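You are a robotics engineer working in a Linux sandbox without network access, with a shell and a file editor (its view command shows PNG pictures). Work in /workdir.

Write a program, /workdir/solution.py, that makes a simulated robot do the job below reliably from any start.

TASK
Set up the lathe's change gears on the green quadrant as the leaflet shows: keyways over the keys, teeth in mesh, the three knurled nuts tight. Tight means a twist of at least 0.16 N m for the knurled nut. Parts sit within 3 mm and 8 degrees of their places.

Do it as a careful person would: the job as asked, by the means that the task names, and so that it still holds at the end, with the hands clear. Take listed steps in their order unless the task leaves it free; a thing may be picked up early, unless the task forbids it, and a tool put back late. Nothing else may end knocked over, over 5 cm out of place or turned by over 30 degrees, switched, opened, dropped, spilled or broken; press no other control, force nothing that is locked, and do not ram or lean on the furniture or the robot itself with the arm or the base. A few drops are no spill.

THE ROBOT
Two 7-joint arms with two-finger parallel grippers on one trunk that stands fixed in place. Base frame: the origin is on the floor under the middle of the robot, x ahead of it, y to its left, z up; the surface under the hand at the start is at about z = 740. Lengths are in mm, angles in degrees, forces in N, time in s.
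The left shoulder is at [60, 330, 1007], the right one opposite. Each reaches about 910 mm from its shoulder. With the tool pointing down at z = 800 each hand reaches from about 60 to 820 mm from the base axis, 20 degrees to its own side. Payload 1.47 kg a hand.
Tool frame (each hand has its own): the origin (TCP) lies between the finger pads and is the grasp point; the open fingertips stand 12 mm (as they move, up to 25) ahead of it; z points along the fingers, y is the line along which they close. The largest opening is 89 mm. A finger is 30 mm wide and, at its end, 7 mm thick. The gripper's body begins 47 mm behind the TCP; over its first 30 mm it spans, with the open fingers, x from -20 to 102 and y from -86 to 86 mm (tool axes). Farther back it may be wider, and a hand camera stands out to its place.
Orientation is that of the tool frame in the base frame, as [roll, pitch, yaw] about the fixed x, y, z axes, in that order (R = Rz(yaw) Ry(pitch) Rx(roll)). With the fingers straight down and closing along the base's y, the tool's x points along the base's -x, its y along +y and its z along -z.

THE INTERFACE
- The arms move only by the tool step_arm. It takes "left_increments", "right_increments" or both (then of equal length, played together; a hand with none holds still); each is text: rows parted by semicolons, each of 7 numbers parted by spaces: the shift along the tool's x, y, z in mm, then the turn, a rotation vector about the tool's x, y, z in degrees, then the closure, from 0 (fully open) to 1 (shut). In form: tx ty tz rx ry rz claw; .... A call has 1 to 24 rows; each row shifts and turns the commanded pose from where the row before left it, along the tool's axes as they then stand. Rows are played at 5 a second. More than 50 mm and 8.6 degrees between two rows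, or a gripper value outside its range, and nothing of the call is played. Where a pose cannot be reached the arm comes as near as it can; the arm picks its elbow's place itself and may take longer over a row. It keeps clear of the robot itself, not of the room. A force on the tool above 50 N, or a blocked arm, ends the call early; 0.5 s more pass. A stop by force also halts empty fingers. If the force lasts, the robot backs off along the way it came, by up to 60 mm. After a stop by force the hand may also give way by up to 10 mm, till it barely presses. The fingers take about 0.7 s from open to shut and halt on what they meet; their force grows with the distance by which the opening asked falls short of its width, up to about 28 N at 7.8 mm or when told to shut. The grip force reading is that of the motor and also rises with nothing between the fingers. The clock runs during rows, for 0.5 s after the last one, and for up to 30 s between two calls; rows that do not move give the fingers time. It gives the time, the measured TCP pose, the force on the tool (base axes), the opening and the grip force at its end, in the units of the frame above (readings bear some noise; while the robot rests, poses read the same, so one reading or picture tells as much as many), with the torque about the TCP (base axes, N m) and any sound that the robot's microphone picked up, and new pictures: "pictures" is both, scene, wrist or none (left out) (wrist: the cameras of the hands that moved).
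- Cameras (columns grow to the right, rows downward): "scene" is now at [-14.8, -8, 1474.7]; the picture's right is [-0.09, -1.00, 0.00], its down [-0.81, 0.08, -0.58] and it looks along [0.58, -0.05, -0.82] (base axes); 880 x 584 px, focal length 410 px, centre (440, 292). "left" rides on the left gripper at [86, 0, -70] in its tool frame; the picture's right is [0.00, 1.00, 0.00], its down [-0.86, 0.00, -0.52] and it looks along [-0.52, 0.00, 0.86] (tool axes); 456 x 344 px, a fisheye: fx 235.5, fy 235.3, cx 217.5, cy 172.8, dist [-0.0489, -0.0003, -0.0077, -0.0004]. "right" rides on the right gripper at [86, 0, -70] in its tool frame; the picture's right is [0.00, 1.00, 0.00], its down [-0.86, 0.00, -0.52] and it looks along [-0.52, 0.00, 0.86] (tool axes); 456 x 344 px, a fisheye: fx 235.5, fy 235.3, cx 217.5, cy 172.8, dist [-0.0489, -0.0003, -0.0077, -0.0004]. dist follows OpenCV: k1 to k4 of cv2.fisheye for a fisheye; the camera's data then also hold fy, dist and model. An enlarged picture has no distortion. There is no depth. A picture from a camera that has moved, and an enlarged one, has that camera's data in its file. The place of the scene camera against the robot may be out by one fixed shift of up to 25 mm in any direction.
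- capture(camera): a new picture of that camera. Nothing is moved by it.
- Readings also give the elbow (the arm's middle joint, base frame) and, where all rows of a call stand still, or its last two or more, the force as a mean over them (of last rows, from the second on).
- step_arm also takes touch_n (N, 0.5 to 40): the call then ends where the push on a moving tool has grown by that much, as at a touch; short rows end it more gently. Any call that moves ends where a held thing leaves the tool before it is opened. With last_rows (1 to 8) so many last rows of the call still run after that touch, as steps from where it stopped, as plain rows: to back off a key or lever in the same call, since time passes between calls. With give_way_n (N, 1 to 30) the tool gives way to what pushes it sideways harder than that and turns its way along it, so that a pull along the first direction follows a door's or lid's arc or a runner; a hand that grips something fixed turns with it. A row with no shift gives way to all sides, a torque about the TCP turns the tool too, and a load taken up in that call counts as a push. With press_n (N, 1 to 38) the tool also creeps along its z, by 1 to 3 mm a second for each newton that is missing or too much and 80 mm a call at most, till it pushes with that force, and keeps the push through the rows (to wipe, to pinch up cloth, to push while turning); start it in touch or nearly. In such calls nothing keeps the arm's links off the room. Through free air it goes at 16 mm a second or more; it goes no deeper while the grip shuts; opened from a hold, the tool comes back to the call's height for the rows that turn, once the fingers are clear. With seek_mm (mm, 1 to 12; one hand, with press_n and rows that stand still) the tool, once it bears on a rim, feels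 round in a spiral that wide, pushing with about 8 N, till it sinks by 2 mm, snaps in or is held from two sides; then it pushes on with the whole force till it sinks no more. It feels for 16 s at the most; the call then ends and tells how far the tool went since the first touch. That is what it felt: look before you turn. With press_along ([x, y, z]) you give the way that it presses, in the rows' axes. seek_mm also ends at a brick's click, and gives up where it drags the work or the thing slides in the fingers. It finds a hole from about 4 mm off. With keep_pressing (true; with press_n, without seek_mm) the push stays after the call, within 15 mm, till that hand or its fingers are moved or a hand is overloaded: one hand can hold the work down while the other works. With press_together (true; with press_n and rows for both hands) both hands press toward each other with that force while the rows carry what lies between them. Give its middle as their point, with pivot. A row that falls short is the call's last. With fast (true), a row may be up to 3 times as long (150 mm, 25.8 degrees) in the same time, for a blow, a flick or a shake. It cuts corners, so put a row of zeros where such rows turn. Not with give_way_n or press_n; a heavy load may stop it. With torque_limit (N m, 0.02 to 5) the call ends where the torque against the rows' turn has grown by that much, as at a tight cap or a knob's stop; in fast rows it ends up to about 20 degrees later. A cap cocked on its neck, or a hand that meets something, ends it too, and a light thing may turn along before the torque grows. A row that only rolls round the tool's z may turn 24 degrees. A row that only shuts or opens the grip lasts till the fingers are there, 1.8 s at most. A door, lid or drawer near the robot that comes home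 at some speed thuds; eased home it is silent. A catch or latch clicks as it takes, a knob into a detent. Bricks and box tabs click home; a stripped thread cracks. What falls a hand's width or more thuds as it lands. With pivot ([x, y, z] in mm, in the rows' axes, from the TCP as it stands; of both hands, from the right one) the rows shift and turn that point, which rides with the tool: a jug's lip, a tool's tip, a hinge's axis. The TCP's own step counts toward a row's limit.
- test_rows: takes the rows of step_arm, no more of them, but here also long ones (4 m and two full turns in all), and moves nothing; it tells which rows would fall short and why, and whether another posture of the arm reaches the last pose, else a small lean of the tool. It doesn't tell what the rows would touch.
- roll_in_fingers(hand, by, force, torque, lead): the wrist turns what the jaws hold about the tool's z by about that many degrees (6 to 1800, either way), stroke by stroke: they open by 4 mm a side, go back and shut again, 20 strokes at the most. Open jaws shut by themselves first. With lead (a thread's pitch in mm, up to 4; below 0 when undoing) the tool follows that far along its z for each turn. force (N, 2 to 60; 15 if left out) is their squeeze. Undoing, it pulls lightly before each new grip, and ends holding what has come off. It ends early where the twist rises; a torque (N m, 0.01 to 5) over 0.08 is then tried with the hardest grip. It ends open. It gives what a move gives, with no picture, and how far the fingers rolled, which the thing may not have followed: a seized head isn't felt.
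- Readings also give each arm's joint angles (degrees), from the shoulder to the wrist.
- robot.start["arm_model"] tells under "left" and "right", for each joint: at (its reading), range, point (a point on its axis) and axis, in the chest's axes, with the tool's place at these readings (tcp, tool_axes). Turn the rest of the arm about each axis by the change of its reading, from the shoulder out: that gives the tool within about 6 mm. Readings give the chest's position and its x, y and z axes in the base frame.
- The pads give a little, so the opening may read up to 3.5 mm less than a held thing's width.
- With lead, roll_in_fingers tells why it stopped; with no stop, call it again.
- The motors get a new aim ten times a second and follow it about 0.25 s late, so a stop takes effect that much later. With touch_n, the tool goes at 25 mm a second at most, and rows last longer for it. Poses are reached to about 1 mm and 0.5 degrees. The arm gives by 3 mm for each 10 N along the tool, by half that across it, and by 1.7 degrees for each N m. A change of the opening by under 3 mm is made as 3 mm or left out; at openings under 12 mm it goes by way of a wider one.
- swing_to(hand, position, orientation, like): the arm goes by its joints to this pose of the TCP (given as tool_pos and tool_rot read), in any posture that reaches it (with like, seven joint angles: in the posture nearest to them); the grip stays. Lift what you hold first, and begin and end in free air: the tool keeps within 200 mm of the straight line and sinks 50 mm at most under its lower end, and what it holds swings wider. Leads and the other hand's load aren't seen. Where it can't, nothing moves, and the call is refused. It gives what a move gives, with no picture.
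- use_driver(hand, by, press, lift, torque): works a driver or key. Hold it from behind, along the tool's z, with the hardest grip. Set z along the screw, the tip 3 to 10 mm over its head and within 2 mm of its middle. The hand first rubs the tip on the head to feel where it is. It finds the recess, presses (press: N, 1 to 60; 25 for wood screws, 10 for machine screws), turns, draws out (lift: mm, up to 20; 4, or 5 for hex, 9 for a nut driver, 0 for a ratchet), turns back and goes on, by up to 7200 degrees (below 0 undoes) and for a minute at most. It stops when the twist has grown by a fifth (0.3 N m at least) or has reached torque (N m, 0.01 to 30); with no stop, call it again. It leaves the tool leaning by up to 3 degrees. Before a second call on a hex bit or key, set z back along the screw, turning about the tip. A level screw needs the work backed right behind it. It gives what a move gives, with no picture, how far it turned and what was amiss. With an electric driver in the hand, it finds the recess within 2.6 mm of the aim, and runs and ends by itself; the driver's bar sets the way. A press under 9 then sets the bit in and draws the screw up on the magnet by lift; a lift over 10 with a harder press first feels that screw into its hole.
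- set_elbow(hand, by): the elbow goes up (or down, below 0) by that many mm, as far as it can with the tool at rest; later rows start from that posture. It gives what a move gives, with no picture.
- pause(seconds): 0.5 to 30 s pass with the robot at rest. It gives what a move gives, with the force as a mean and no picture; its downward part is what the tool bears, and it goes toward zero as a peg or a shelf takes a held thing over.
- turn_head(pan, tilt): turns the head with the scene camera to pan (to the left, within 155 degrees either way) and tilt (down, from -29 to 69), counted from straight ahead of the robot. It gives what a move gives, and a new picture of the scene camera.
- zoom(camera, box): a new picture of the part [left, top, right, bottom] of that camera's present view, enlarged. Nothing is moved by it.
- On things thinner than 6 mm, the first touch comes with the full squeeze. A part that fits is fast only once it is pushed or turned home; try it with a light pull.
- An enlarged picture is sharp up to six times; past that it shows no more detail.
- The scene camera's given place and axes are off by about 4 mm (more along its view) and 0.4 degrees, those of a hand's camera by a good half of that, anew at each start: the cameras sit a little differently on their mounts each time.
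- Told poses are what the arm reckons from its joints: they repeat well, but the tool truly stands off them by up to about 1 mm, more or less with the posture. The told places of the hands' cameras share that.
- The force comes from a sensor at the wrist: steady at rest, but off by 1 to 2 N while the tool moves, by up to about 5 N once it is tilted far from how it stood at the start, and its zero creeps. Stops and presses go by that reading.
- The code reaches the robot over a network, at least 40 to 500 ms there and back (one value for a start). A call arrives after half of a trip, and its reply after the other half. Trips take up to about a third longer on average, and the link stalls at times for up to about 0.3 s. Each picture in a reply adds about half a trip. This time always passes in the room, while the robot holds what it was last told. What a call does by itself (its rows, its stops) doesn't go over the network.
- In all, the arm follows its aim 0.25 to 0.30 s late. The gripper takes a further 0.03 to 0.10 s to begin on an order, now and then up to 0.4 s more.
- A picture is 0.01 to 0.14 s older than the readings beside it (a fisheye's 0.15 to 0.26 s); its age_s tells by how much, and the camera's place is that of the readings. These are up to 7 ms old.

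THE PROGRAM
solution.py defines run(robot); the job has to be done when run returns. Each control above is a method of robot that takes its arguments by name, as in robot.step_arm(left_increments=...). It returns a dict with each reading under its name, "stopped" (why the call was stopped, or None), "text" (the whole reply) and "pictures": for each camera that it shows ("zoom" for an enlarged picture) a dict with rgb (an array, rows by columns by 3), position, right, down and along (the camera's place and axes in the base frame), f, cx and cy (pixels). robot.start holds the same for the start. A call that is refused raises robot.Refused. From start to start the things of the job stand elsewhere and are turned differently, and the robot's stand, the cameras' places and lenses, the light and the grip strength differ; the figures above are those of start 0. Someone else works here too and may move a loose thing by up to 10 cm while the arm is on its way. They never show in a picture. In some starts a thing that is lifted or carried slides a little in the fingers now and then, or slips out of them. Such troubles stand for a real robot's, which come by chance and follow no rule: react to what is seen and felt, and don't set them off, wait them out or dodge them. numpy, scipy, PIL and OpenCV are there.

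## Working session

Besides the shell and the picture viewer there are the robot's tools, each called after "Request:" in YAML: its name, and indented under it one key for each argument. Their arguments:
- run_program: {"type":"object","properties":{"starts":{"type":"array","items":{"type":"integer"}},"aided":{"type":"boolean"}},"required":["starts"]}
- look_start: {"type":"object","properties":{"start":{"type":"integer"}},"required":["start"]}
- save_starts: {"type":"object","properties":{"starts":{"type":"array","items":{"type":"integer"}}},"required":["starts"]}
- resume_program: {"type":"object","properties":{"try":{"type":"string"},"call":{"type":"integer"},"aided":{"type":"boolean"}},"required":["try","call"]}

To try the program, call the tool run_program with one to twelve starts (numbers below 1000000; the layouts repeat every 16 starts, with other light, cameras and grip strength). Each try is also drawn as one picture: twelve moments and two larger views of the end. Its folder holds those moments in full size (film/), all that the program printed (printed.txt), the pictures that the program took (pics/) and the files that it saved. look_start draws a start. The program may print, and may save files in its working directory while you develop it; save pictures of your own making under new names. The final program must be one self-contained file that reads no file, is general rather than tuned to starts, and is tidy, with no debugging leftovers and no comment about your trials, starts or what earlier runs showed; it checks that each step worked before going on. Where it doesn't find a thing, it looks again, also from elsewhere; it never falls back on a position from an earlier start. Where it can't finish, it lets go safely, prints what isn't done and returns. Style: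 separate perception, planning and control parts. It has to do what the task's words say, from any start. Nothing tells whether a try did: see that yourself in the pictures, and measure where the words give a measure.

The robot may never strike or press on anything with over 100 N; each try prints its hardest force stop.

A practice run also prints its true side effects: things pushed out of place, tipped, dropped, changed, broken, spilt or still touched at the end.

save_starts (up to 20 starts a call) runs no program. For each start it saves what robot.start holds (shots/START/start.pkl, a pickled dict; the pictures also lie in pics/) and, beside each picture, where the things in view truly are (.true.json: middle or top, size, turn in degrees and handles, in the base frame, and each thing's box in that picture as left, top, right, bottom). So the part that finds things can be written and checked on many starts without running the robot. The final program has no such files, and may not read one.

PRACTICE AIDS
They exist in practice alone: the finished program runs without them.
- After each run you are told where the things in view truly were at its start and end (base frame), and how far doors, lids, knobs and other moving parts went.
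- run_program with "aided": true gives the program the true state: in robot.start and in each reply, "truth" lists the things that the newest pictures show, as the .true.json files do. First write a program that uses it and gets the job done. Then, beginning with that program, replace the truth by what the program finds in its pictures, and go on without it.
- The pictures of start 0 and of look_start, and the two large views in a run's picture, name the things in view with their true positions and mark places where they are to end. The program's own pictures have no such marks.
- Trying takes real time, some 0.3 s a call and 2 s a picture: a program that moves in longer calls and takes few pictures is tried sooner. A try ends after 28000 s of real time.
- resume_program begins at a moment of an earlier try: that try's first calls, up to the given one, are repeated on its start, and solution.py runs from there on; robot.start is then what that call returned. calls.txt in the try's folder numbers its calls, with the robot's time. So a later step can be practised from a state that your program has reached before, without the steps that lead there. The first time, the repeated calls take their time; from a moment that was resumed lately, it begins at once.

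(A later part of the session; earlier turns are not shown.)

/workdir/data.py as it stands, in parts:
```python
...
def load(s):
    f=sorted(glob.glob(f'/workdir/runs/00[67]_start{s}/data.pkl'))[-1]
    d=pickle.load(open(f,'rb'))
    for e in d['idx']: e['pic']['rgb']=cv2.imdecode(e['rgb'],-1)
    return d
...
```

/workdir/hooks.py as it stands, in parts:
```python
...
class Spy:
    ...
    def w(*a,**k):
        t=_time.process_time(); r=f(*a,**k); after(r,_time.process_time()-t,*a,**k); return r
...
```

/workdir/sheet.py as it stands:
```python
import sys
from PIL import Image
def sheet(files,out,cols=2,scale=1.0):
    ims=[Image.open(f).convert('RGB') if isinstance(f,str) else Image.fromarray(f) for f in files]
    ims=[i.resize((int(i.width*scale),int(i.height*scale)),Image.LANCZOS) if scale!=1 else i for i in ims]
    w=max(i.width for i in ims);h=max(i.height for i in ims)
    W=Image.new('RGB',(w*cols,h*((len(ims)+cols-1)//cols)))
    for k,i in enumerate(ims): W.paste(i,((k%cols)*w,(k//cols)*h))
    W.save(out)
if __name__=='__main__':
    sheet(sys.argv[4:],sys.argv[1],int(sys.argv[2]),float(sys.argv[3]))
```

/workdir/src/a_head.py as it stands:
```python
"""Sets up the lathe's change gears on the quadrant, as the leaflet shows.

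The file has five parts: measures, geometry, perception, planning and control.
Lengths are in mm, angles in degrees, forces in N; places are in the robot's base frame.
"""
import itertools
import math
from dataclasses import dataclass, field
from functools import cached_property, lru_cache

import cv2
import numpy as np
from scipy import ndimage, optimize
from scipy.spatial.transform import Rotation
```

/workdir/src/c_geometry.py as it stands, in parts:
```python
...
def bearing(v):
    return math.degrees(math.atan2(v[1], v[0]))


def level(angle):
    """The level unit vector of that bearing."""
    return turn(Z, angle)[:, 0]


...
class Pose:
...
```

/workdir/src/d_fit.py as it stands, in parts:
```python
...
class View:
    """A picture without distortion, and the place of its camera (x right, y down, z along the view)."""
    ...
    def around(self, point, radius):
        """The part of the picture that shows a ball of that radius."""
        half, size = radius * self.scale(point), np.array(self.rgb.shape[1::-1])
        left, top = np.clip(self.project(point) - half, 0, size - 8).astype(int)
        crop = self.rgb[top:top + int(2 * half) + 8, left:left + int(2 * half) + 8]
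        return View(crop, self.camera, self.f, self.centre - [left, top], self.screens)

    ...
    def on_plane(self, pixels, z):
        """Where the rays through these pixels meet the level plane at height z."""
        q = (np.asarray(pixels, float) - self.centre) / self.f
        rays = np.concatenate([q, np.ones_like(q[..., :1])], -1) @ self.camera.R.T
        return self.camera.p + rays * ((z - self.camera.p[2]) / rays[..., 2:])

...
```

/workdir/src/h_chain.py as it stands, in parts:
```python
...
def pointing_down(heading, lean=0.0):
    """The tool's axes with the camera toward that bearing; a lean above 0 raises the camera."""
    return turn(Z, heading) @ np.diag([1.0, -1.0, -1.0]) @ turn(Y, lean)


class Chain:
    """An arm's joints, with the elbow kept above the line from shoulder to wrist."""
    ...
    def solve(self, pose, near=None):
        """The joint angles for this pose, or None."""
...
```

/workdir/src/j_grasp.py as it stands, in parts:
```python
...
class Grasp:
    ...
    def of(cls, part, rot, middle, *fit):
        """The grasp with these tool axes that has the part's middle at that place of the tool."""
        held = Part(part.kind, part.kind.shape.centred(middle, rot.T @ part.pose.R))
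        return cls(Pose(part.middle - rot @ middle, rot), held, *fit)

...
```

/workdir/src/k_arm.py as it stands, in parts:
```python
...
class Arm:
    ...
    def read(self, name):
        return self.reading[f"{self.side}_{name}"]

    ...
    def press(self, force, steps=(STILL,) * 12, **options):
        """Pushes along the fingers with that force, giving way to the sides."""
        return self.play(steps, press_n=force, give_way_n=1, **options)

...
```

```bash
cd /workdir && cut -c1-200 runs/017_start4/log.txt | sed -n '14,45p'; echo; grep -v "^    #" runs/017_start1/log.txt | cut -c1-150 | sed -n '16,200p'
```

```text
    #21 49 l 24r [653.6 194.3 841.4] h284.1 t0.2 F [-0.4, -0.2, 0.5] Mz 0.0 w 88.8 j3 -7 j7 -66   
    #22 51 l 4r [654.1 196.7 841.5] h269.9 t0.3 F [-0.3, -0.2, 0.2] Mz 0.0 w 88.8 j3 -4 j7 -79   
  landmark 0.1s f005_mark [654.3 183.3 760.7] h6.5 t0.3 q0.57
  camera [-0.3  1.   0.1] [-2.8  1.5  0.6] gear [654.2 185.1 761. ] h6.5 t0.0 miss 0.39  TRUE d[-0.8  0.1  0. ] h180 t0
    #24 57 l 24r [ 409.8  372.5 1050.6] h269.9 t0.0 F [-0.5, -0.2, 0.3] Mz 0.0 w 88.8 j3 -11 j7 -92   
    #25 59 l 3r [ 399.   380.4 1059.4] h269.9 t0.0 F [-0.1, -0.5, 0.2] Mz 0.0 w 88.8 j3 -12 j7 -93   
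    #26 60 l swing_to [ 400.4  379.8 1060. ] h269.9 t0.0 F [-0.2, -0.1, 0.3] Mz 0.0 w 88.8 j3 -0 j7 -98   
  survey 3.7s board [615.2 -20.1 754. ] h180.3 t0.0 knurled n [ 477 -238  747] t1 s0.65 | keyed bus [ 488 -188  752] t1 s0.64 | knurled n [ 495 -294  747] t0 s0.61 | keyed bus [498 -45 752] t0 s0.60 |
    #27 69 r 15r [ 676.3 -232.   916.1] h160.2 t0.3 F [-0.1, 0.0, 0.1] Mz 0.0 w 88.8 j3 8 j7 -148   
  landmark 0.2s f006_mark [ 655.4 -223.3  760.6] h359.8 t0.7 q0.41
    #29 73 r 9r [ 662.  -290.1  845.6] h160.1 t0.3 F [-0.1, 0.0, 0.2] Mz -0.01 w 88.8 j3 7 j7 -153   
    #31 76 r 8r [ 704.8 -177.4  846.5] h159.7 t0.1 F [-0.2, 0.0, 0.5] Mz 0.0 w 88.8 j3 9 j7 -143   
  landmark 0.1s f007_mark [ 655.8 -223.8  759.1] h359.8 t0.1 q0.59
  landmark 0.1s f008_mark [ 655.4 -223.7  758.5] h359.9 t0.3 q0.56
    #33 81 r 13r [ 655.3 -233.7  841.2] h90.1 t0.2 F [-0.1, 0.3, 0.2] Mz -0.01 w 88.8 j3 -3 j7 -82   
  landmark 0.1s f009_mark [ 656.3 -224.5  759.3] h359.8 t0.3 q0.57
    #35 88 r 24r [ 656.2 -215.9  841.9] h284.5 t0.3 F [-0.2, 0.2, 0.1] Mz 0.01 w 88.8 j3 -34 j7 72   
    #36 90 r 4r [ 656.4 -213.9  841.4] h270.1 t0.3 F [-0.1, 0.1, 0.3] Mz 0.01 w 88.8 j3 -36 j7 85   
  landmark 0.1s f010_mark [ 654.5 -224.9  759.2] h359.8 t0.2 q0.53
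  camera [-0.4  1.  -1.6] [-0.2 -1.8 -2.6] gear [ 655.3 -224.7  761. ] h0.0 t0.0 miss 0.27  TRUE d[0.3 0.3 0. ] h180 t0
    #38 96 r 24r [ 488.7 -322.6  985.9] h28.6 t0.2 F [0.0, 0.1, 0.2] Mz 0.0 w 88.8 j3 -35 j7 -22   stopped in row 19 (right hand): the arm was blocked; the commanded pose is now the measured one
SETBACK the right hand didn't get where it was sent (stopped in row 19 (right hand): the arm was blocked; the commanded pose is now the measured one) < work survey photograph park come_over go
    #39 97 r 12r [ 484.2 -324.8  989.8] h31.8 t0.0 F [0.0, 0.2, 0.1] Mz 0.0 w 88.8 j3 -35 j7 -25   stopped in row 3 (right hand): the arm was blocked; the commanded pose is now the measured one
SETBACK the right hand didn't get where it was sent (stopped in row 3 (right hand): the arm was blocked; the commanded pose is now the measured one) < <module> run run park come_over go
Traceback (most recent call last):
  File "solution.py", line 1893, in run
    try: _run(Spy(robot))
         ~~~~^^^^^^^^^^^^
  File "solution.py", line 1825, in run
    job.park(*job.arms.values())
    ~~~~~~~~^^^^^^^^^^^^^^^^^^^^
  File "solution.py", line 1507, in park

STEP 0 keyed bush on stud 1 call 46
  inspect 0.7s keyed bush [479.5 -33.3 766. ] f011_insp [478.9 -34.3 753.4] h6.3 t0.5 q0.59 TRUE d[-0.1 -0.2 -0.6] h6 t0
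  plan_mount 0.1s ('[478.9 -34.2 786.2] h6.3 t0.0', array([ 0. ,  0. , 20.8]), 4.5, 4)
  held 0.2s f012_held [-0.4 -0.5  2. ] [-0.  -0.4  0.2] q0.75
  stack 0.0s f013_stack [539.7 -76.9 768. ] h179.9 t0.0 d [-0.3 -0.5 -0. ] q0.54
  on_stud 0.5s f014_on [539.1 -76.7 768.1] h179.7 t0.4 q0.64 TRUE d[-1.   0.3  0.1] h180 t0
STEP 1 keyed bush on stud 2 call 71
  inspect 0.5s keyed bush [ 432.2 -100.1  752. ] f015_insp [ 431.9 -101.1  739.6] h106.5 t0.5 q0.58 TRUE d[-0.2 -0.1 -0.4] h107 t0
  plan_mount 0.1s ('[ 431.8 -101.1  772.4] h106.5 t0.0', array([ 0. ,  0. , 20.8]), 4.5, 4)
  held 0.2s f016_held [-0.2 -0.5  1. ] [ 0.  -0.9 -0.1] q0.75
  stack 0.0s f017_stack [ 539.5 -120.2  768. ] h179.9 t0.0 d [ 0.5 -0.3 -0. ] q0.62
  on_stud 0.6s f018_on [ 539.5 -120.   767. ] h178.6 t0.7 q0.59 TRUE d[ 0.6 -0.1 -1. ] h180 t0
STEP 2 keyed bush on stud 3 call 92
  inspect 0.9s keyed bush [480.9 129.8 766. ] f019_insp [479.9 128.6 753. ] h89.0 t0.3 q0.60 TRUE d[-0.2 -0.4 -1. ] h88 t0
  plan_mount 0.1s ('[479.8 128.6 785.8] h79.0 t0.0', array([ 0. ,  0. , 20.8]), 4.5, 4)
  held 0.2s f020_held [ 0.5 -0.5  0.6] [-0.  -0.3  0.7] q0.74
  stack 0.0s f021_stack [ 539.4 -164.4  768. ] h179.9 t0.0 d [ 0.  -0.1 -0. ] q0.62
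  on_stud 0.7s f022_on [ 539.7 -164.2  767.5] h188.4 t0.4 q0.68 TRUE d[-0.4 -0.2 -0.5] h189 t0
STEP 3 16-tooth steel gear on stud 1 call 113
  inspect 1.1s 16-tooth steel gear [ 610.5 -245.1  766. ] f023_insp [ 609.5 -245.6  760.8] h179.6 t0.8 q0.48 TRUE d[-0.5 -0.5 -0.2] h180 t0
  plan_mount 0.1s ('[ 609.5 -245.5  784.1] h259.6 t0.0', array([ 0. ,  0. , 18.2]), 4.5, 4)
  held 0.1s f024_held [ 0.2 -0.5  0.1] [ 0.1  0.3 -0.5] q0.63
  stack 0.1s f025_stack [539.3 -76.6 768. ] h179.8 t0.0 d [-0.6  0.1 -0. ] q0.66
  on_stud 0.9s f026_on [539.3 -76.5 786.7] h211.4 t0.9 q0.66 TRUE d[ 0.3 -0.5 -0.3] h212 t1
  plan_mount 0.1s ('[539.3 -76.5 809.9] h301.4 t0.0', array([ 0. ,  0. , 18.2]), 4.5, 4)
  on_stud 0.9s f027_on [538.7 -76.4 786.3] h180.1 t0.8 q0.70 TRUE d[-0.3 -0.5  0.3] h180 t1
  on_stud 0.9s f028_on [539.4 -76.7 770.8] h182.4 t0.3 q0.66 TRUE d[-0.6  0.3 -0.2] h183 t0
STEP 4 collar on stud 3 call 164
  inspect 1.0s collar [ 627.7 -154.9  766. ] f029_insp [ 626.6 -155.4  760.8] h180.0 t0.2 q0.58 TRUE d[-0.4 -0.4 -0.2] h180 t0
  plan_mount 0.1s ('[ 626.6 -155.4  787.6] h270.0 t0.0', array([ 0. ,  0. , 21.8]), 4.5, 4)
  held 0.2s f030_held [ 0.1 -0.6 -0.4] [ 0.   0.3 -0.3] q0.73
  stack 0.1s f031_stack [ 539.7 -164.2  768. ] h189.1 t0.0 d [ 0.4 -0.  -0. ] q0.68
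  on_stud 0.9s f032_on [ 539.2 -164.5  789.1] h210.9 t3.2 q0.66 TRUE d[-0.6 -0.3  0.1] h211 t3
  plan_mount 0.1s ('[ 539.4 -164.3  816.9] h300.9 t0.0', array([ 0. ,  0. , 22.8]), 4.5, 4)
  on_stud 0.9s f033_on [ 538.8 -164.5  788.4] h187.5 t2.6 q0.68 TRUE d[ 0.1 -0.5 -0.6] h188 t2
  on_stud 0.9s f034_on [ 538.7 -164.7  771. ] h192.8 t1.4 q0.61 TRUE d[-0.2  0.2  0. ] h193 t1
  plan_mount 0.1s ('[ 538.8 -164.8  797.8] h282.8 t0.0', array([ 0. ,  0. , 21.8]), 3.5, 2)
  on_stud 0.9s f035_on [ 538.4 -164.5  770.4] h187.1 t1.7 q0.59 TRUE d[-0.5 -0.5 -0.6] h187 t1
STEP 5 27-tooth iron gear on stud 2 call 232
  inspect 5.3s 27-tooth iron gear [606.1  85.6 766. ] f036_insp [605.5  86.3 761.2] h179.9 t0.3 q0.40 TRUE d[0.5 1.3 0.2] h180 t0
  plan_mount 0.1s ('[605.5  86.3 781.4] h269.9 t0.0', array([ 0. ,  0. , 15.2]), 4.5, 4)
  held 0.2s f037_held [0.3 0.8 0.4] [-0.3  0.7 -0. ] q0.53
  stack 0.1s f038_stack [ 539.9 -118.8  768. ] h179.4 t0.0 d [ 1.5  1.4 -0. ] q0.67
  on_stud 1.3s f039_on [ 540.4 -118.2  789.7] h179.6 t0.8 q0.57 TRUE d[ 0.4  0.8 -0.3] h180 t0
  on_stud 1.3s f040_on [ 539.8 -118.7  771.3] h180.1 t0.8 q0.46 TRUE d[-0.1  1.3  0.3] h180 t0
STEP 6 collar on stud 1 call 272
  inspect 1.3s collar [627.8 -84.8 766. ] f041_insp [626.6 -85.1 760.4] h180.6 t0.4 q0.55 TRUE d[-0.4 -0.1 -0.6] h180 t0
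  plan_mount 0.1s ('[626.6 -85.1 788.1] h270.6 t0.0', array([ 0. ,  0. , 22.8]), 4.5, 4)
  held 0.2s f042_held [ 0.2 -0.6 -0.8] [0.1 0.3 0.1] q0.78
  stack 0.1s f043_stack [539.3 -76.7 768. ] h182.0 t0.0 d [-0.6 -1.3 -0. ] q0.68
  on_stud 1.0s f044_on [539.2 -76.4 780.8] h182.5 t0.6 q0.68 TRUE d[ 0.1 -0.4 -0.2] h182 t0
STEP 7 20-tooth white gear on stud 2 call 299
  inspect 1.7s 20-tooth white gear [611.   -4.5 766. ] f045_insp [609.4  -5.1 761.5] h179.9 t0.4 q0.48 TRUE d[-0.6 -0.1  0.5] h180 t0
  plan_mount 0.1s ('[609.4  -5.1 784. ] h269.9 t0.0', array([ 0. ,  0. , 17.5]), 4.5, 4)
  held 0.2s f046_held [ 0.1 -0.5  0.7] [ 0.2  0.2 -0.4] q0.59
  stack 0.2s f047_stack [ 539.7 -119.6  768. ] h180.1 t0.0 d [ 0.6 -0.1 -0. ] q0.65
  on_stud 1.1s f048_on [ 538.8 -119.7  781.3] h179.5 t0.2 q0.67 TRUE d[-0.2  0.3  0.3] h180 t0
STEP 8 24-tooth blue gear on stud 3 call 322
  inspect 5.9s 24-tooth blue gear [ 605.3 -325.2  766. ] f049_insp [ 604.6 -325.1  760.8] h180.0 t0.4 q0.44 TRUE d[-0.4 -0.2 -0.2] h180 t0
  plan_mount 0.1s ('[ 604.6 -325.2  782. ] h270.0 t0.0', array([ 0. ,  0. , 16.2]), 4.5, 4)
  held 0.2s f050_held [ 0.4 -0.5 -0.4] [-0.2  0.1  0.1] q0.55
  stack 0.1s f051_stack [ 539.1 -164.5  768. ] h187.1 t0.0 d [ 0.4 -0.5  0. ] q0.66
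  on_stud 1.1s f052_on [ 539.1 -164.7  780.7] h187.2 t0.3 q0.60 TRUE d[ 0.1  0.3 -0.3] h187 t0
STEP 9 knurled nut on stud 1 call 346
  inspect 0.4s knurled nut [496.7  25.6 761.5] f053_insp [495.7  24.9 753.5] h360.0 t0.6 q0.51 TRUE d[-0.4 -0.2  0. ] h133 t0
  plan_mount 0.1s ('[495.6  24.8 781.8] h100.0 t0.0', array([ 0. ,  0. , 20.8]), 4.5, 4)
  held 0.2s f054_held [ 0.8 -0.5  0.8] [-0.1  0.7  0.1] q0.58
  stack 0.2s f055_stack [539.  -76.4 768. ] h181.9 t0.0 d [-0.2  0.8 -0. ] q0.54
  on_stud 0.4s f056_on [539.  -76.9 798.3] h181.9 t1.5 q0.50 TRUE d[-0.8  0.1 -1.2] h104 t0
  on_stud 0.4s f057_on [538.9 -77.  792.3] h181.9 t1.0 q0.52 TRUE d[-1.  -0.1 -0.2] h330 t0
STEP 10 knurled nut on stud 2 call 389
  inspect 0.4s knurled nut [ 556.1 -260.7  761.5] f058_insp [ 555.6 -261.2  753.5] h360.0 t1.4 q0.55 TRUE d[-0.3 -0.1  0. ] h278 t0
  plan_mount 0.1s ('[ 555.7 -261.1  781.8] h130.0 t0.0', array([ 0. ,  0. , 20.8]), 4.5, 4)
  held 0.1s f059_held [ 0.3 -0.5 -0. ] [-0.1  1.   0.1] q0.62
  stack 0.2s f060_stack [ 539.  -120.5  768. ] h179.9 t0.0 d [ 0.2 -0.3  0. ] q0.56
  on_stud 0.4s f061_on [ 538.9 -120.6  798.3] h179.9 t1.1 q0.53 TRUE d[-1.  -0.7 -1.2] h218 t0
  on_stud 0.4s f062_on [ 539.1 -120.4  791.7] h179.9 t0.6 q0.49 TRUE d[-0.8 -0.4 -0.8] h84 t0
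STEP 11 knurled nut on stud 3 call 432
  inspect 0.8s knurled nut [ 466.8 -295.6  761.5] f063_insp [ 466.6 -296.3  753.7] h360.0 t1.2 q0.57 TRUE d[-0.3 -0.3  0.2] h4 t0
  plan_mount 0.1s ('[ 466.7 -296.3  782. ] h120.0 t0.0', array([ 0. ,  0. , 20.8]), 4.5, 4)
  held 0.2s f064_held [ 0.5 -0.4  0.4] [-0.1  0.7  0.1] q0.57
  stack 0.2s f065_stack [ 538.9 -164.9  768. ] h187.2 t0.0 d [-0.1 -0.1 -0. ] q0.59
  on_stud 0.4s f066_on [ 538.9 -164.8  798.5] h187.2 t1.4 q0.53 TRUE d[ 0.1  0.3 -1. ] h317 t0
  on_stud 0.4s f067_on [ 538.7 -165.1  792.1] h187.2 t1.0 q0.51 TRUE d[-0.1 -0.1 -0.4] h182 t0
  stack 0.3s f068_stack [539.2 -77.5 768. ] h181.7 t0.0 d [0.3 0.1 0. ] q0.43
  stack 0.4s f069_stack [ 539.1 -120.5  768. ] h180.1 t0.0 d [ 0.3  0.3 -0. ] q0.43
  stack 0.3s f070_stack [ 539.1 -165.1  768. ] h186.9 t0.0 d [0.4 0.  0. ] q0.48
END real 2586s
```

View /workdir/runs/017_start4/film.png

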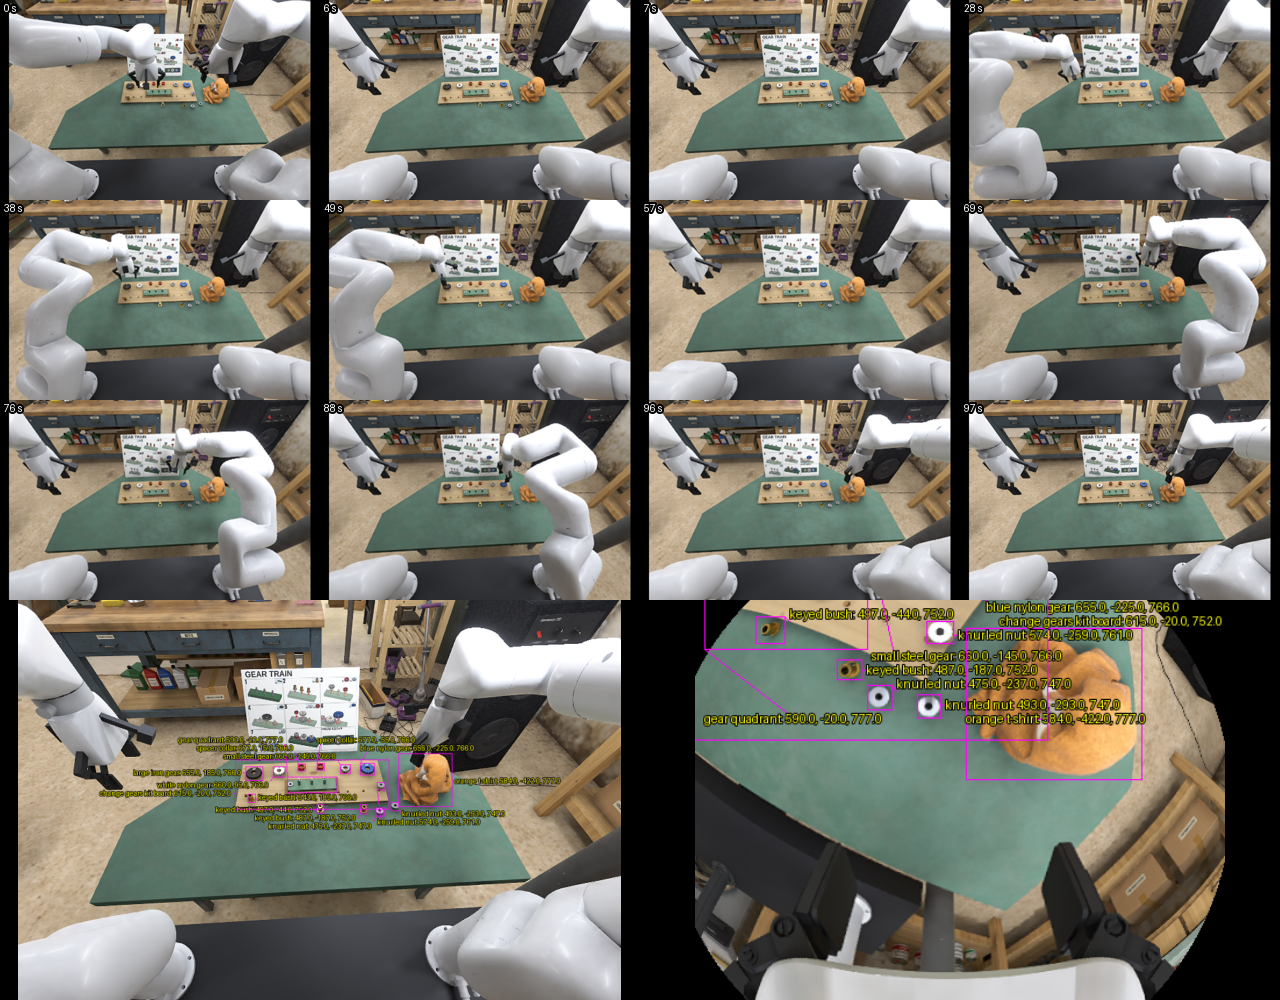

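```bash
cd /workdir && ls runs/017_start4/film runs/017_start4/pics | head -40; tail -3 runs/017_start4/calls.txt | cut -c1-200; python3 -c "
from sheet import sheet
import glob
f=sorted(glob.glob('runs/017_start4/film/*'))
sheet([f[2],f[11]],'my/a.png',2,0.8)"
```

```text
runs/017_start4/film:
00_0s.png
01_6s.png
02_7s.png
03_28s.png
04_38s.png
05_49s.png
06_57s.png
07_69s.png
08_76s.png
09_88s.png
10_96s.png
11_97s.png

runs/017_start4/pics:
000_left.json
000_left.png
000_right.json
000_right.png
000_scene.json
000_scene.png
003_scene.json
003_scene.png
004_scene.json
004_scene.png
005_zoom.json
005_zoom.png
006_zoom.json
006_zoom.png
007_zoom.json
007_zoom.png
008_zoom.json
008_zoom.png
009_zoom.json
009_zoom.png
010_zoom.json
010_zoom.png
014_zoom.json
014_zoom.png
017_zoom.json
37 90.4 s zoom
38 95.6 s step_arm
39 97.2 s step_arm
```

View /workdir/my/a.png

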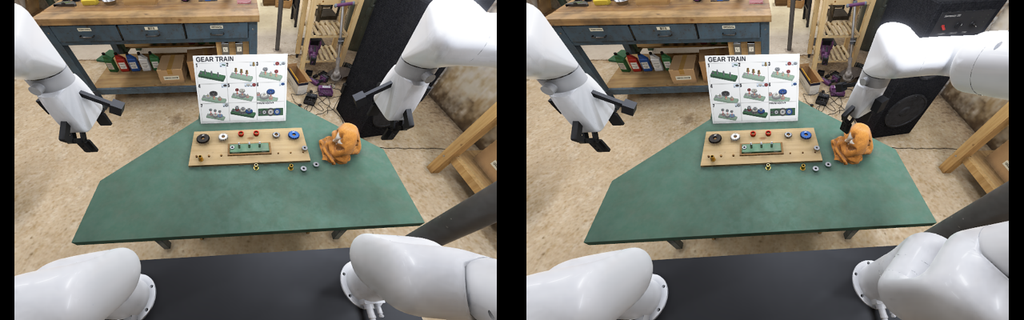

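```bash
cd /workdir; cut -c1-170 runs/017_start1/log.txt | awk '/^STEP 3/,/^STEP 5/' | grep "^    #" | sed -n '7,62p' | sed 's/stopped in row/STOP/; s/(right hand): the force on the tool changed by as much as was asked.*//; s/give_way_n/gw/'
```

```text
    #122 229 r 1r [ 609.3 -245.6  784.6] h259.4 t0.2 F [0.1, 0.0, 0.2] Mz 0.01 w 35.2 j3 -49 j7 83   
    #123 230 r 5r [ 609.1 -246.1  798.9] h259.4 t0.2 F [0.1, 0.1, -0.4] Mz 0.0 w 35.2 j3 -50 j7 84   
    #124 233 r 12r [546.5 -32.3 837.1] h260.2 t0.3 F [0.2, -0.3, -0.4] Mz 0.01 w 35.2 j3 -51 j7 109   
    #127 236 r 6r [538.2 -76.3 827.7] h259.2 t0.2 F [0.0, 0.2, -0.3] Mz 0.0 w 35.2 j3 -52 j7 105   
    #128 238 r 9r{'touch_n': 3} [538.9 -76.9 813.6] h259.2 t0.2 F [0.2, 0.0, -0.4] Mz 0.01 w 35.2 j3 -51 j7 104   STOP 8 (right hand): the force on the tool cha
    #129 241 r 12r{'press_n': 7, 'gw': 1} [540.  -77.  810.5] h259.2 t0.4 F [-0.5, -0.3, 6.8] Mz 0.0 w 35.2 j3 -51 j7 104   
    #130 244 r 12r{'press_n': 1, 'gw': 1} [539.5 -77.2 810.5] h259.2 t0.2 F [0.3, 0.1, 0.3] Mz 0.0 w 35.2 j3 -51 j7 104   
    #131 245 r 1r [539.5 -77.2 810.5] h259.2 t0.1 F [0.1, 0.1, 0.1] Mz 0.0 w 45.2 j3 -51 j7 104   
    #132 246 r 3r [539.2 -77.4 816.2] h259.2 t0.1 F [-0.1, -0.1, -0.1] Mz 0.0 w 45.2 j3 -51 j7 105   
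    #133 248 r swing_to [539.3 -77.5 816.4] h259.3 t0.2 F [-0.1, 0.3, -0.1] Mz 0.0 w 45.2 j3 -1 j7 128   
    #134 253 r 24r [ 557.3 -113.2  848.9] h69.3 t0.2 F [-0.1, 0.0, 0.1] Mz 0.01 w 45.2 j3 26 j7 -37   
    #135 257 r 17r [ 568.5 -136.8  869.7] h180.0 t0.2 F [0.1, 0.1, 0.1] Mz 0.0 w 45.2 j3 46 j7 -143   
    #137 260 r 8r [569.9 -16.3 869.2] h179.9 t0.0 F [0.0, 0.1, -0.1] Mz 0.0 w 45.2 j3 43 j7 -131   
    #139 266 r 24r [547.4 -59.3 833.1] h8.4 t0.4 F [-0.2, 0.3, -0.3] Mz -0.01 w 45.2 j3 12 j7 25   
    #140 269 r 11r [539.2 -76.8 824.8] h301.7 t0.1 F [0.1, 0.2, 0.1] Mz 0.0 w 45.2 j3 0 j7 86   
    #141 271 r 5r{'touch_n': 5.0} [539.4 -76.7 809.6] h301.3 t0.1 F [0.1, 0.2, -0.4] Mz 0.01 w 45.2 j3 0 j7 86   
    #142 272 r 1r [539.6 -76.7 809.8] h301.3 t0.1 F [-0.2, -0.2, 2.2] Mz 0.01 w 36.0 j3 0 j7 86   
    #143 274 r 6r{'torque_limit': 0.3} [539.2 -76.5 809.7] h270.0 t0.2 F [0.1, -0.2, 0.4] Mz -0.01 w 36.0 j3 -5 j7 116   
    #144 277 r 12r{'press_n': 6, 'gw': 1} [539.6 -76.4 808.9] h270.0 t0.4 F [-0.7, -0.6, 5.6] Mz 0.01 w 36.0 j3 -5 j7 116   
    #145 280 r 12r{'press_n': 1, 'gw': 1} [539.4 -76.6 808.9] h270.0 t0.2 F [0.6, -0.1, 0.1] Mz 0.01 w 36.0 j3 -5 j7 116   
    #146 281 r 1r [539.3 -76.5 808.5] h270.0 t0.2 F [0.3, -0.1, -0.1] Mz 0.01 w 44.8 j3 -5 j7 116   
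    #147 282 r 3r [539.1 -76.7 813.2] h270.0 t0.2 F [-0.1, -0.2, 0.0] Mz 0.0 w 44.8 j3 -5 j7 116   
    #148 288 r 24r [ 557.6 -113.6  848.4] h77.9 t0.1 F [-0.1, 0.2, -0.4] Mz 0.01 w 44.8 j3 21 j7 -47   
    #149 291 r 16r [ 569.7 -136.7  869.7] h180.2 t0.3 F [-0.3, 0.3, -0.2] Mz 0.0 w 44.8 j3 37 j7 -147   
    #151 294 r 8r [569.4 -16.6 870.2] h179.8 t0.0 F [-0.2, -0.1, 0.0] Mz 0.01 w 44.8 j3 36 j7 -134   
    #153 296 r 1r [569.4 -16.7 870.3] h179.8 t0.0 F [-0.1, -0.2, -0.1] Mz 0.01 w 22.0 j3 36 j7 -134   
    #154 298 r 6r [538.  -76.2 833. ] h179.9 t0.0 F [0.1, 0.2, -0.2] Mz 0.01 w 22.0 j3 37 j7 -137   
    #155 299 r 7r{'touch_n': 3} [539.2 -76.1 821.4] h179.8 t0.0 F [0.0, -0.4, 0.5] Mz 0.0 w 22.0 j3 36 j7 -136   STOP 6 (right hand): the force on the tool chan
    #156 302 r 12r{'press_n': 20, 'gw': 1} [539.8 -75.6 805.6] h180.0 t0.2 F [-2.9, -0.8, 18.8] Mz -0.01 w 22.4 j3 35 j7 -136   
    #157 305 r 12r{'press_n': 1, 'gw': 1} [536.6 -77.6 806.1] h179.9 t0.2 F [-0.2, 0.1, 0.2] Mz 0.0 w 22.0 j3 36 j7 -136   
    #158 306 r 1r [536.5 -77.6 806.1] h179.9 t0.2 F [-0.1, 0.2, 0.0] Mz 0.0 w 30.0 j3 36 j7 -136   
    #159 308 r 5r [536.8 -77.6 833.1] h179.9 t0.2 F [-0.1, 0.1, -0.4] Mz 0.0 w 30.0 j3 37 j7 -137   
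    #160 310 r swing_to [536.9 -77.2 833.2] h180.0 t0.4 F [-0.2, 0.3, 0.0] Mz 0.01 w 30.0 j3 2 j7 -152   
    #161 311 r 6r [ 569.2 -137.2  869.8] h180.0 t0.1 F [-0.1, -0.2, -0.2] Mz 0.0 w 30.0 j3 1 j7 -159   
    #163 314 r 8r [568.7 -16.5 870.2] h180.0 t0.1 F [-0.2, -0.2, -0.2] Mz 0.0 w 30.0 j3 5 j7 -147   
    #165 317 r 9r [ 676.7 -109.1  846.5] h159.9 t0.1 F [0.0, -0.4, -0.3] Mz 0.0 w 30.0 j3 -2 j7 -141   
    #167 320 r 8r [ 635.2 -221.4  845.7] h159.9 t0.1 F [0.1, -0.1, -0.4] Mz 0.01 w 30.0 j3 -3 j7 -150   
    #169 322 r 1r [ 635.2 -221.3  845.6] h159.9 t0.1 F [0.2, -0.1, -0.4] Mz 0.0 w 34.0 j3 -3 j7 -150   
    #170 328 r 24r [ 629.2 -177.   811.2] h351.0 t0.1 F [0.2, -0.2, 0.1] Mz 0.01 w 34.0 j3 -33 j7 8   
    #171 331 r 13r [ 626.9 -154.5  811.5] h270.4 t0.4 F [-0.1, -0.1, -0.2] Mz 0.01 w 34.0 j3 -47 j7 84   
    #172 333 r 7r{'touch_n': 5.0} [ 626.6 -155.7  787.6] h269.8 t0.4 F [-0.2, -0.1, -0.3] Mz 0.0 w 34.0 j3 -45 j7 84   
    #173 334 r 1r [ 626.5 -155.7  787.7] h269.8 t0.4 F [-0.2, 0.0, -0.1] Mz 0.01 w 25.2 j3 -45 j7 84   
    #174 335 r 5r [ 626.  -156.2  801.9] h269.8 t0.4 F [-0.1, -0.3, -0.5] Mz 0.0 w 25.2 j3 -46 j7 85   
    #175 337 r 7r [ 532.7 -119.5  841.2] h277.0 t0.2 F [-0.2, -0.2, -0.3] Mz 0.0 w 25.2 j3 -54 j7 86   
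    #178 340 r 7r [ 538.7 -164.   830.7] h279.0 t0.3 F [-0.3, -0.2, -0.3] Mz 0.0 w 25.2 j3 -53 j7 80   
    #179 342 r 9r{'touch_n': 3} [ 539.8 -164.4  816.9] h279.0 t0.2 F [-0.2, -0.2, 0.3] Mz 0.0 w 25.2 j3 -51 j7 78   STOP 8 (right hand): the force on the tool c
    #180 345 r 12r{'press_n': 7, 'gw': 1} [ 540.1 -164.6  816.6] h279.0 t0.3 F [0.5, -0.7, 6.5] Mz 0.0 w 25.2 j3 -51 j7 78   
    #181 348 r 12r{'press_n': 1, 'gw': 1} [ 539.8 -164.7  816.6] h279.0 t0.2 F [-0.3, -0.7, 2.3] Mz 0.0 w 25.2 j3 -51 j7 78   
    #182 349 r 1r [ 539.5 -164.7  815.6] h279.0 t0.4 F [-0.3, 0.0, -0.2] Mz 0.0 w 34.4 j3 -51 j7 78   
    #183 350 r 3r [ 539.3 -165.   825.5] h279.0 t0.4 F [-0.4, -0.3, 0.0] Mz 0.0 w 34.4 j3 -52 j7 79   
    #184 352 r swing_to [ 539.6 -164.5  825.3] h279.0 t0.4 F [-0.3, 0.0, -0.5] Mz 0.0 w 34.4 j3 -0 j7 100   
    #185 358 r 24r [ 544.8 -211.1  857. ] h86.8 t0.2 F [0.0, -0.2, -0.3] Mz -0.01 w 34.4 j3 19 j7 -69   
    #186 361 r 12r [ 546.8 -231.3  871.2] h159.7 t0.3 F [-0.1, -0.1, -0.2] Mz 0.0 w 34.4 j3 27 j7 -143   
    #188 363 r 8r [ 587.6 -117.7  869.3] h160.1 t0.2 F [-0.1, 0.1, -0.4] Mz 0.0 w 34.4 j3 28 j7 -128   
    #190 370 r 24r [ 551.1 -154.4  834. ] h352.0 t0.2 F [0.2, -0.1, -0.5] Mz 0.0 w 34.4 j3 1 j7 28   
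    #191 372 r 9r [ 539.8 -164.5  833.9] h300.8 t0.2 F [0.2, -0.4, 0.0] Mz 0.01 w 34.4 j3 -6 j7 76   
```

```bash
cd /workdir && cat src/a_head.py src/b_measures.py src/c_geometry.py src/d_fit.py src/h_chain.py > solution.py && cat >> solution.py <<'EOF'
import pickle
def run(robot):
    P=[]
    for side,o in (('left',1),('right',-1)):
        pose=Pose(np.array([480,250*o,1000.]),pointing_down(-90*o)); q=Chain(robot.start,side).solve(pose)
        robot.swing_to(hand=side,position=pose.p.tolist(),orientation=Rotation.from_matrix(pose.R).as_euler('xyz',degrees=True).tolist(),like=q.tolist())
    for pan,tilt in ((-70,45),(-110,30),(-70,0),(70,45),(110,30),(70,0)):
        P.append(robot.turn_head(pan=pan,tilt=tilt)['pictures']['scene'])
    pickle.dump(P,open('around.pkl','wb'))
EOF
python3 -c "import solution"
```

```text
(no output)
```

Request:
run_program:
  starts: [4]
  aided: true

```text
start 4: the program ran to its end; ended at 20 s after 8 calls; force stops 0; side effects: none; picture: runs/018_start4/film.png
truly, at the start (base frame, mm): keyed bush middle [497.0, -44.0, 752.0], turned -102.0 degrees; keyed bush middle [543.0, 185.0, 766.0], turned -132.0 degrees; keyed bush middle [487.0, -187.0, 752.0], turned 77.0 degrees; small steel gear middle [660.0, -145.0, 766.0], turned -90.0 degrees; large iron gear middle [655.0, 185.0, 766.0], turned -90.0 degrees; white nylon gear middle [660.0, 95.0, 766.0], turned -90.0 degrees; blue nylon gear middle [655.0, -225.0, 766.0], turned -90.0 degrees; spacer collar middle [677.0, 15.0, 766.0], turned -90.0 degrees; spacer collar middle [677.0, -55.0, 766.0], turned -90.0 degrees; knurled nut middle [493.0, -293.0, 747.0], turned -67.0 degrees; knurled nut middle [574.0, -259.0, 761.0], turned -117.0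 degrees; knurled nut middle [475.0, -237.0, 747.0], turned 45.0 degrees; gear quadrant middle [590.0, -20.0, 777.0], turned -90.0 degrees; change gears kit board middle [615.0, -20.0, 752.0], turned -90.0 degrees; orange t-shirt middle [584.0, -422.0, 777.0], its own corners (two of the hem, then the upper outer ends) [[513.0, -421.0, 741.0], [583.0, -408.0, 742.0], [636.0, -511.0, 741.0], [535.0, -347.0, 742.0]], the middle of its top edge [673.0, -433.0, 745.0], 18% lying open; gear train leaflet middle [874.0, 1.0, 873.0], turned -90.0 degrees
truly, at the end (base frame, mm): keyed bush middle [497.0, -44.0, 752.0], turned -102.0 degrees; keyed bush middle [543.0, 185.0, 766.0], turned -132.0 degrees; keyed bush middle [487.0, -187.0, 752.0], turned 77.0 degrees; small steel gear middle [660.0, -145.0, 766.0], turned -90.0 degrees; large iron gear middle [655.0, 185.0, 766.0], turned -90.0 degrees; white nylon gear middle [660.0, 95.0, 766.0], turned -90.0 degrees; blue nylon gear middle [655.0, -225.0, 766.0], turned -90.0 degrees; spacer collar middle [677.0, 15.0, 766.0], turned -90.0 degrees; spacer collar middle [677.0, -55.0, 766.0], turned -90.0 degrees; knurled nut middle [493.0, -293.0, 747.0], turned -67.0 degrees; knurled nut middle [574.0, -259.0, 761.0], turned -117.0 degrees; knurled nut middle [475.0, -237.0, 747.0], turned 45.0 degrees; orange t-shirt middle [584.0, -422.0, 777.0], its own corners (two of the hem, then the upper outer ends) [[513.0, -421.0, 741.0], [583.0, -408.0, 742.0], [636.0, -511.0, 741.0], [535.0, -347.0, 742.0]], the middle of its top edge [673.0, -433.0, 745.0], 18% lying open; gear quadrant middle [590.0, -20.0, 777.0], turned -90.0 degrees; change gears kit board middle [615.0, -20.0, 752.0], turned -90.0 degrees
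```

```bash
cd /workdir && python3 -c "
from sheet import sheet
import pickle
P=pickle.load(open('runs/018_start4/around.pkl','rb'))
for p in P: print(p['position'],p['along'])
sheet([p['rgb'] for p in P],'my/a.png',3,0.55)"
```

```text
[ -68.   -93.9 1490.5] [ 0.2413 -0.6649 -0.7068]
[-140.8 -106.3 1518.5] [-0.2967 -0.8137 -0.4999]
[ -62.3 -109.3 1579.8] [ 0.3416 -0.9398 -0.0016]
[ -67.9   93.8 1490.3] [ 0.2414  0.6635 -0.7082]
[-140.8  106.3 1518.4] [-0.2963  0.813  -0.5012]
[ -62.3  109.3 1580. ] [ 3.420e-01  9.397e-01 -2.000e-04]
```

View /workdir/my/a.png

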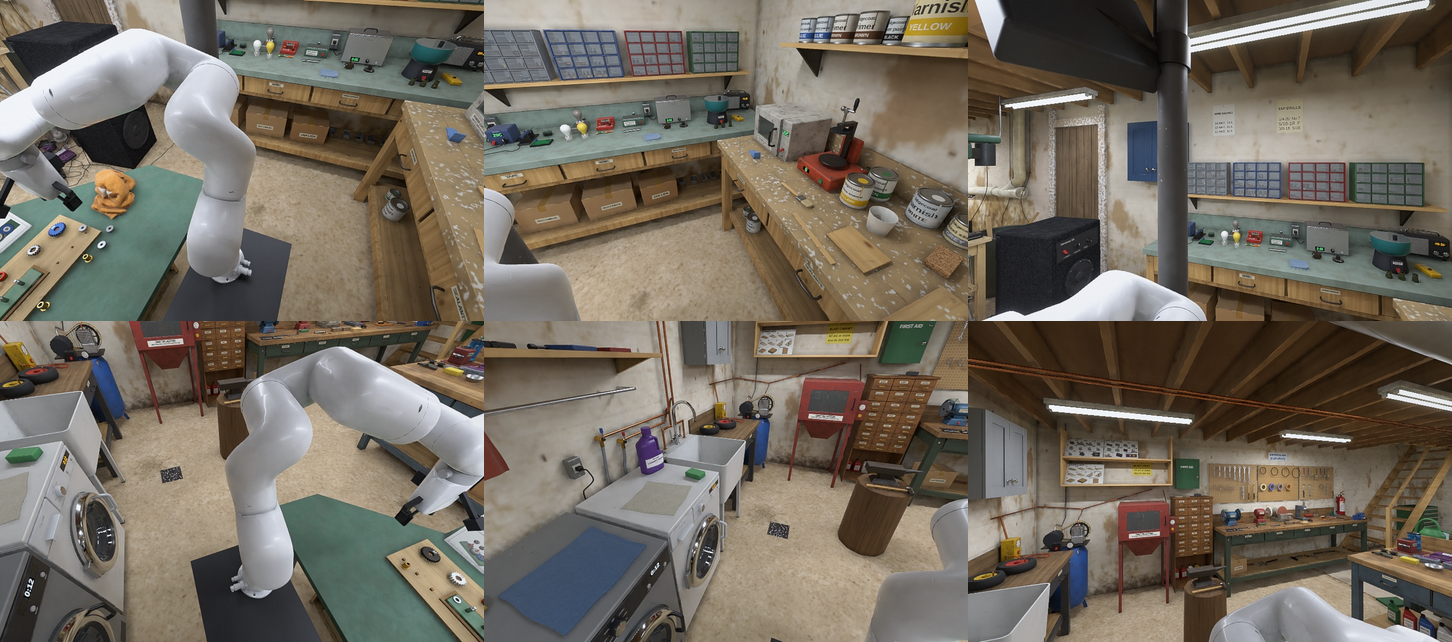

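```bash
cd /workdir && python3 -c "
from sheet import sheet
sheet(['runs/017_start4/pics/004_scene.png','runs/006_start16/pics/004_scene.png' if 0 else 'start0/pics/000_scene.png'],'my/a.png',2,0.8)
import json,glob
for s in range(16):
    T=json.load(open(sorted(glob.glob(f'shots/{s}/pics/*scene.true.json'))[0])); T=T if isinstance(T,list) else T.get('things',T)
    print(s,[t['centre'][:2] for t in T if t['name']=='gear quadrant'],end=' ')
"; cat runs/017_start4/pics/004_scene.json; ls runs/006_start16/pics | head -12
```

```text
0 [[540.0, -20.0]] 1 [[540.0, -120.0]] 2 [[590.0, -20.0]] 3 [[590.0, -20.0]] 4 [[590.0, -20.0]] 5 [[590.0, -20.0]] 6 [[590.0, -20.0]] 7 [[540.0, -20.0]] 8 [[590.0, -120.0]] 9 [[590.0, -120.0]] 10 [[540.0, -70.0]] 11 [[590.0, -120.0]] 12 [[640.0, -70.0]] 13 [[640.0, -20.0]] 14 [[590.0, -120.0]] 15 [[590.0, -20.0]] {"position": [-10.9, -4.7, 1478.9], "right": [-0.0515, -0.9987, 0.0], "down": [-0.7866, 0.0406, -0.6161], "along": [0.6153, -0.0317, -0.7876], "f": 387.6, "cx": 440.0, "cy": 292.0, "age_s": 0.038}000_left.json
000_left.png
000_right.json
000_right.png
000_scene.json
000_scene.png
006_scene.json
006_scene.png
```

View /workdir/runs/017_start4/pics/004_scene.png

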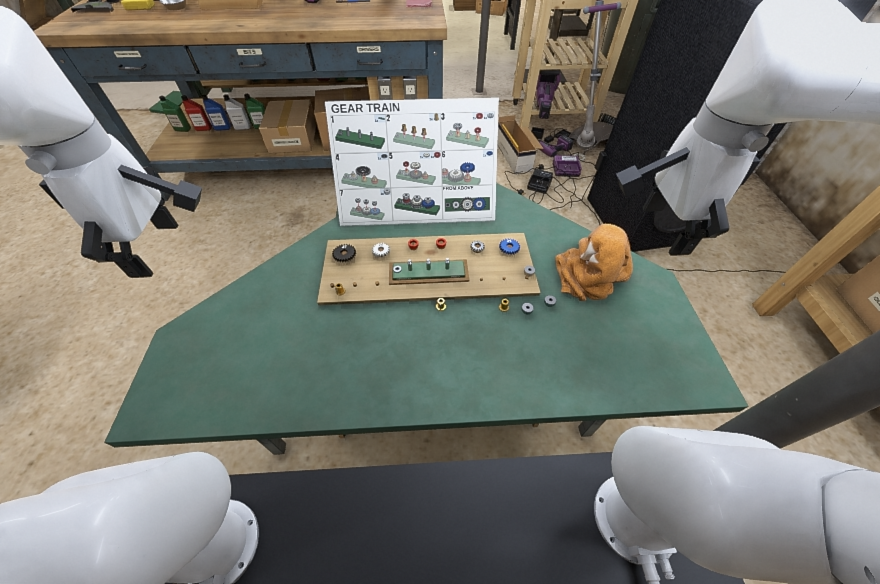

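```bash
cd /workdir && cat > t18.py <<'EOF'
exec(open('lib.py').read())
import json
P=pickle.load(open('runs/018_start4/around.pkl','rb'))
j=json.load(open('runs/017_start4/pics/004_scene.json')); j['rgb']=None
v=View.of(j); w=View.of(P[2])
a=[bearing(v.on_plane(u,740)-v.camera.p) for u in ((820,370),(836,420))]; print(a)
row=P[2]['rgb'][250,330:420].astype(int).sum(1); print(row)
b=[bearing(w.camera.R@[(u-440)/w.f,0,1]) for u in (346,399)]; print(b)
A=np.c_[level(np.mean(a))[:2],-level(np.mean(b))[:2]]; t=np.linalg.solve(A,(w.camera.p-v.camera.p)[:2]); print(t, v.camera.p+t[0]*level(np.mean(a)), 'radius',t[1]*np.radians(abs(b[0]-b[1]))/2,t[0]*np.radians(abs(a[0]-a[1]))/2)
EOF
python3 t18.py
```

```text
[-68.00746824173942, -73.81350742199771]
[213 214 215 215 154 210 213 207 211 214 212 212 205 210 335 310 325 325 326 315 312 299 285 280 271 261 251 240 233 224 215 209 204 203 198 194 189 185 181 175 171 165 157 154 151 148 145 147 148
 147 144 145 147 147 145 148 150 156 161 168 174 181 185 196 203 213 220 242 280 283 179 194 416 399 399 411 419 438 456 462 471 476 486 492 490 491 495 498 496 499]
[-56.39263718853383, -63.986473448161476]
[519.28 445.01] [ 158.93 -495.42 1478.9 ] radius 29.489924508760055 26.310255264009502
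```

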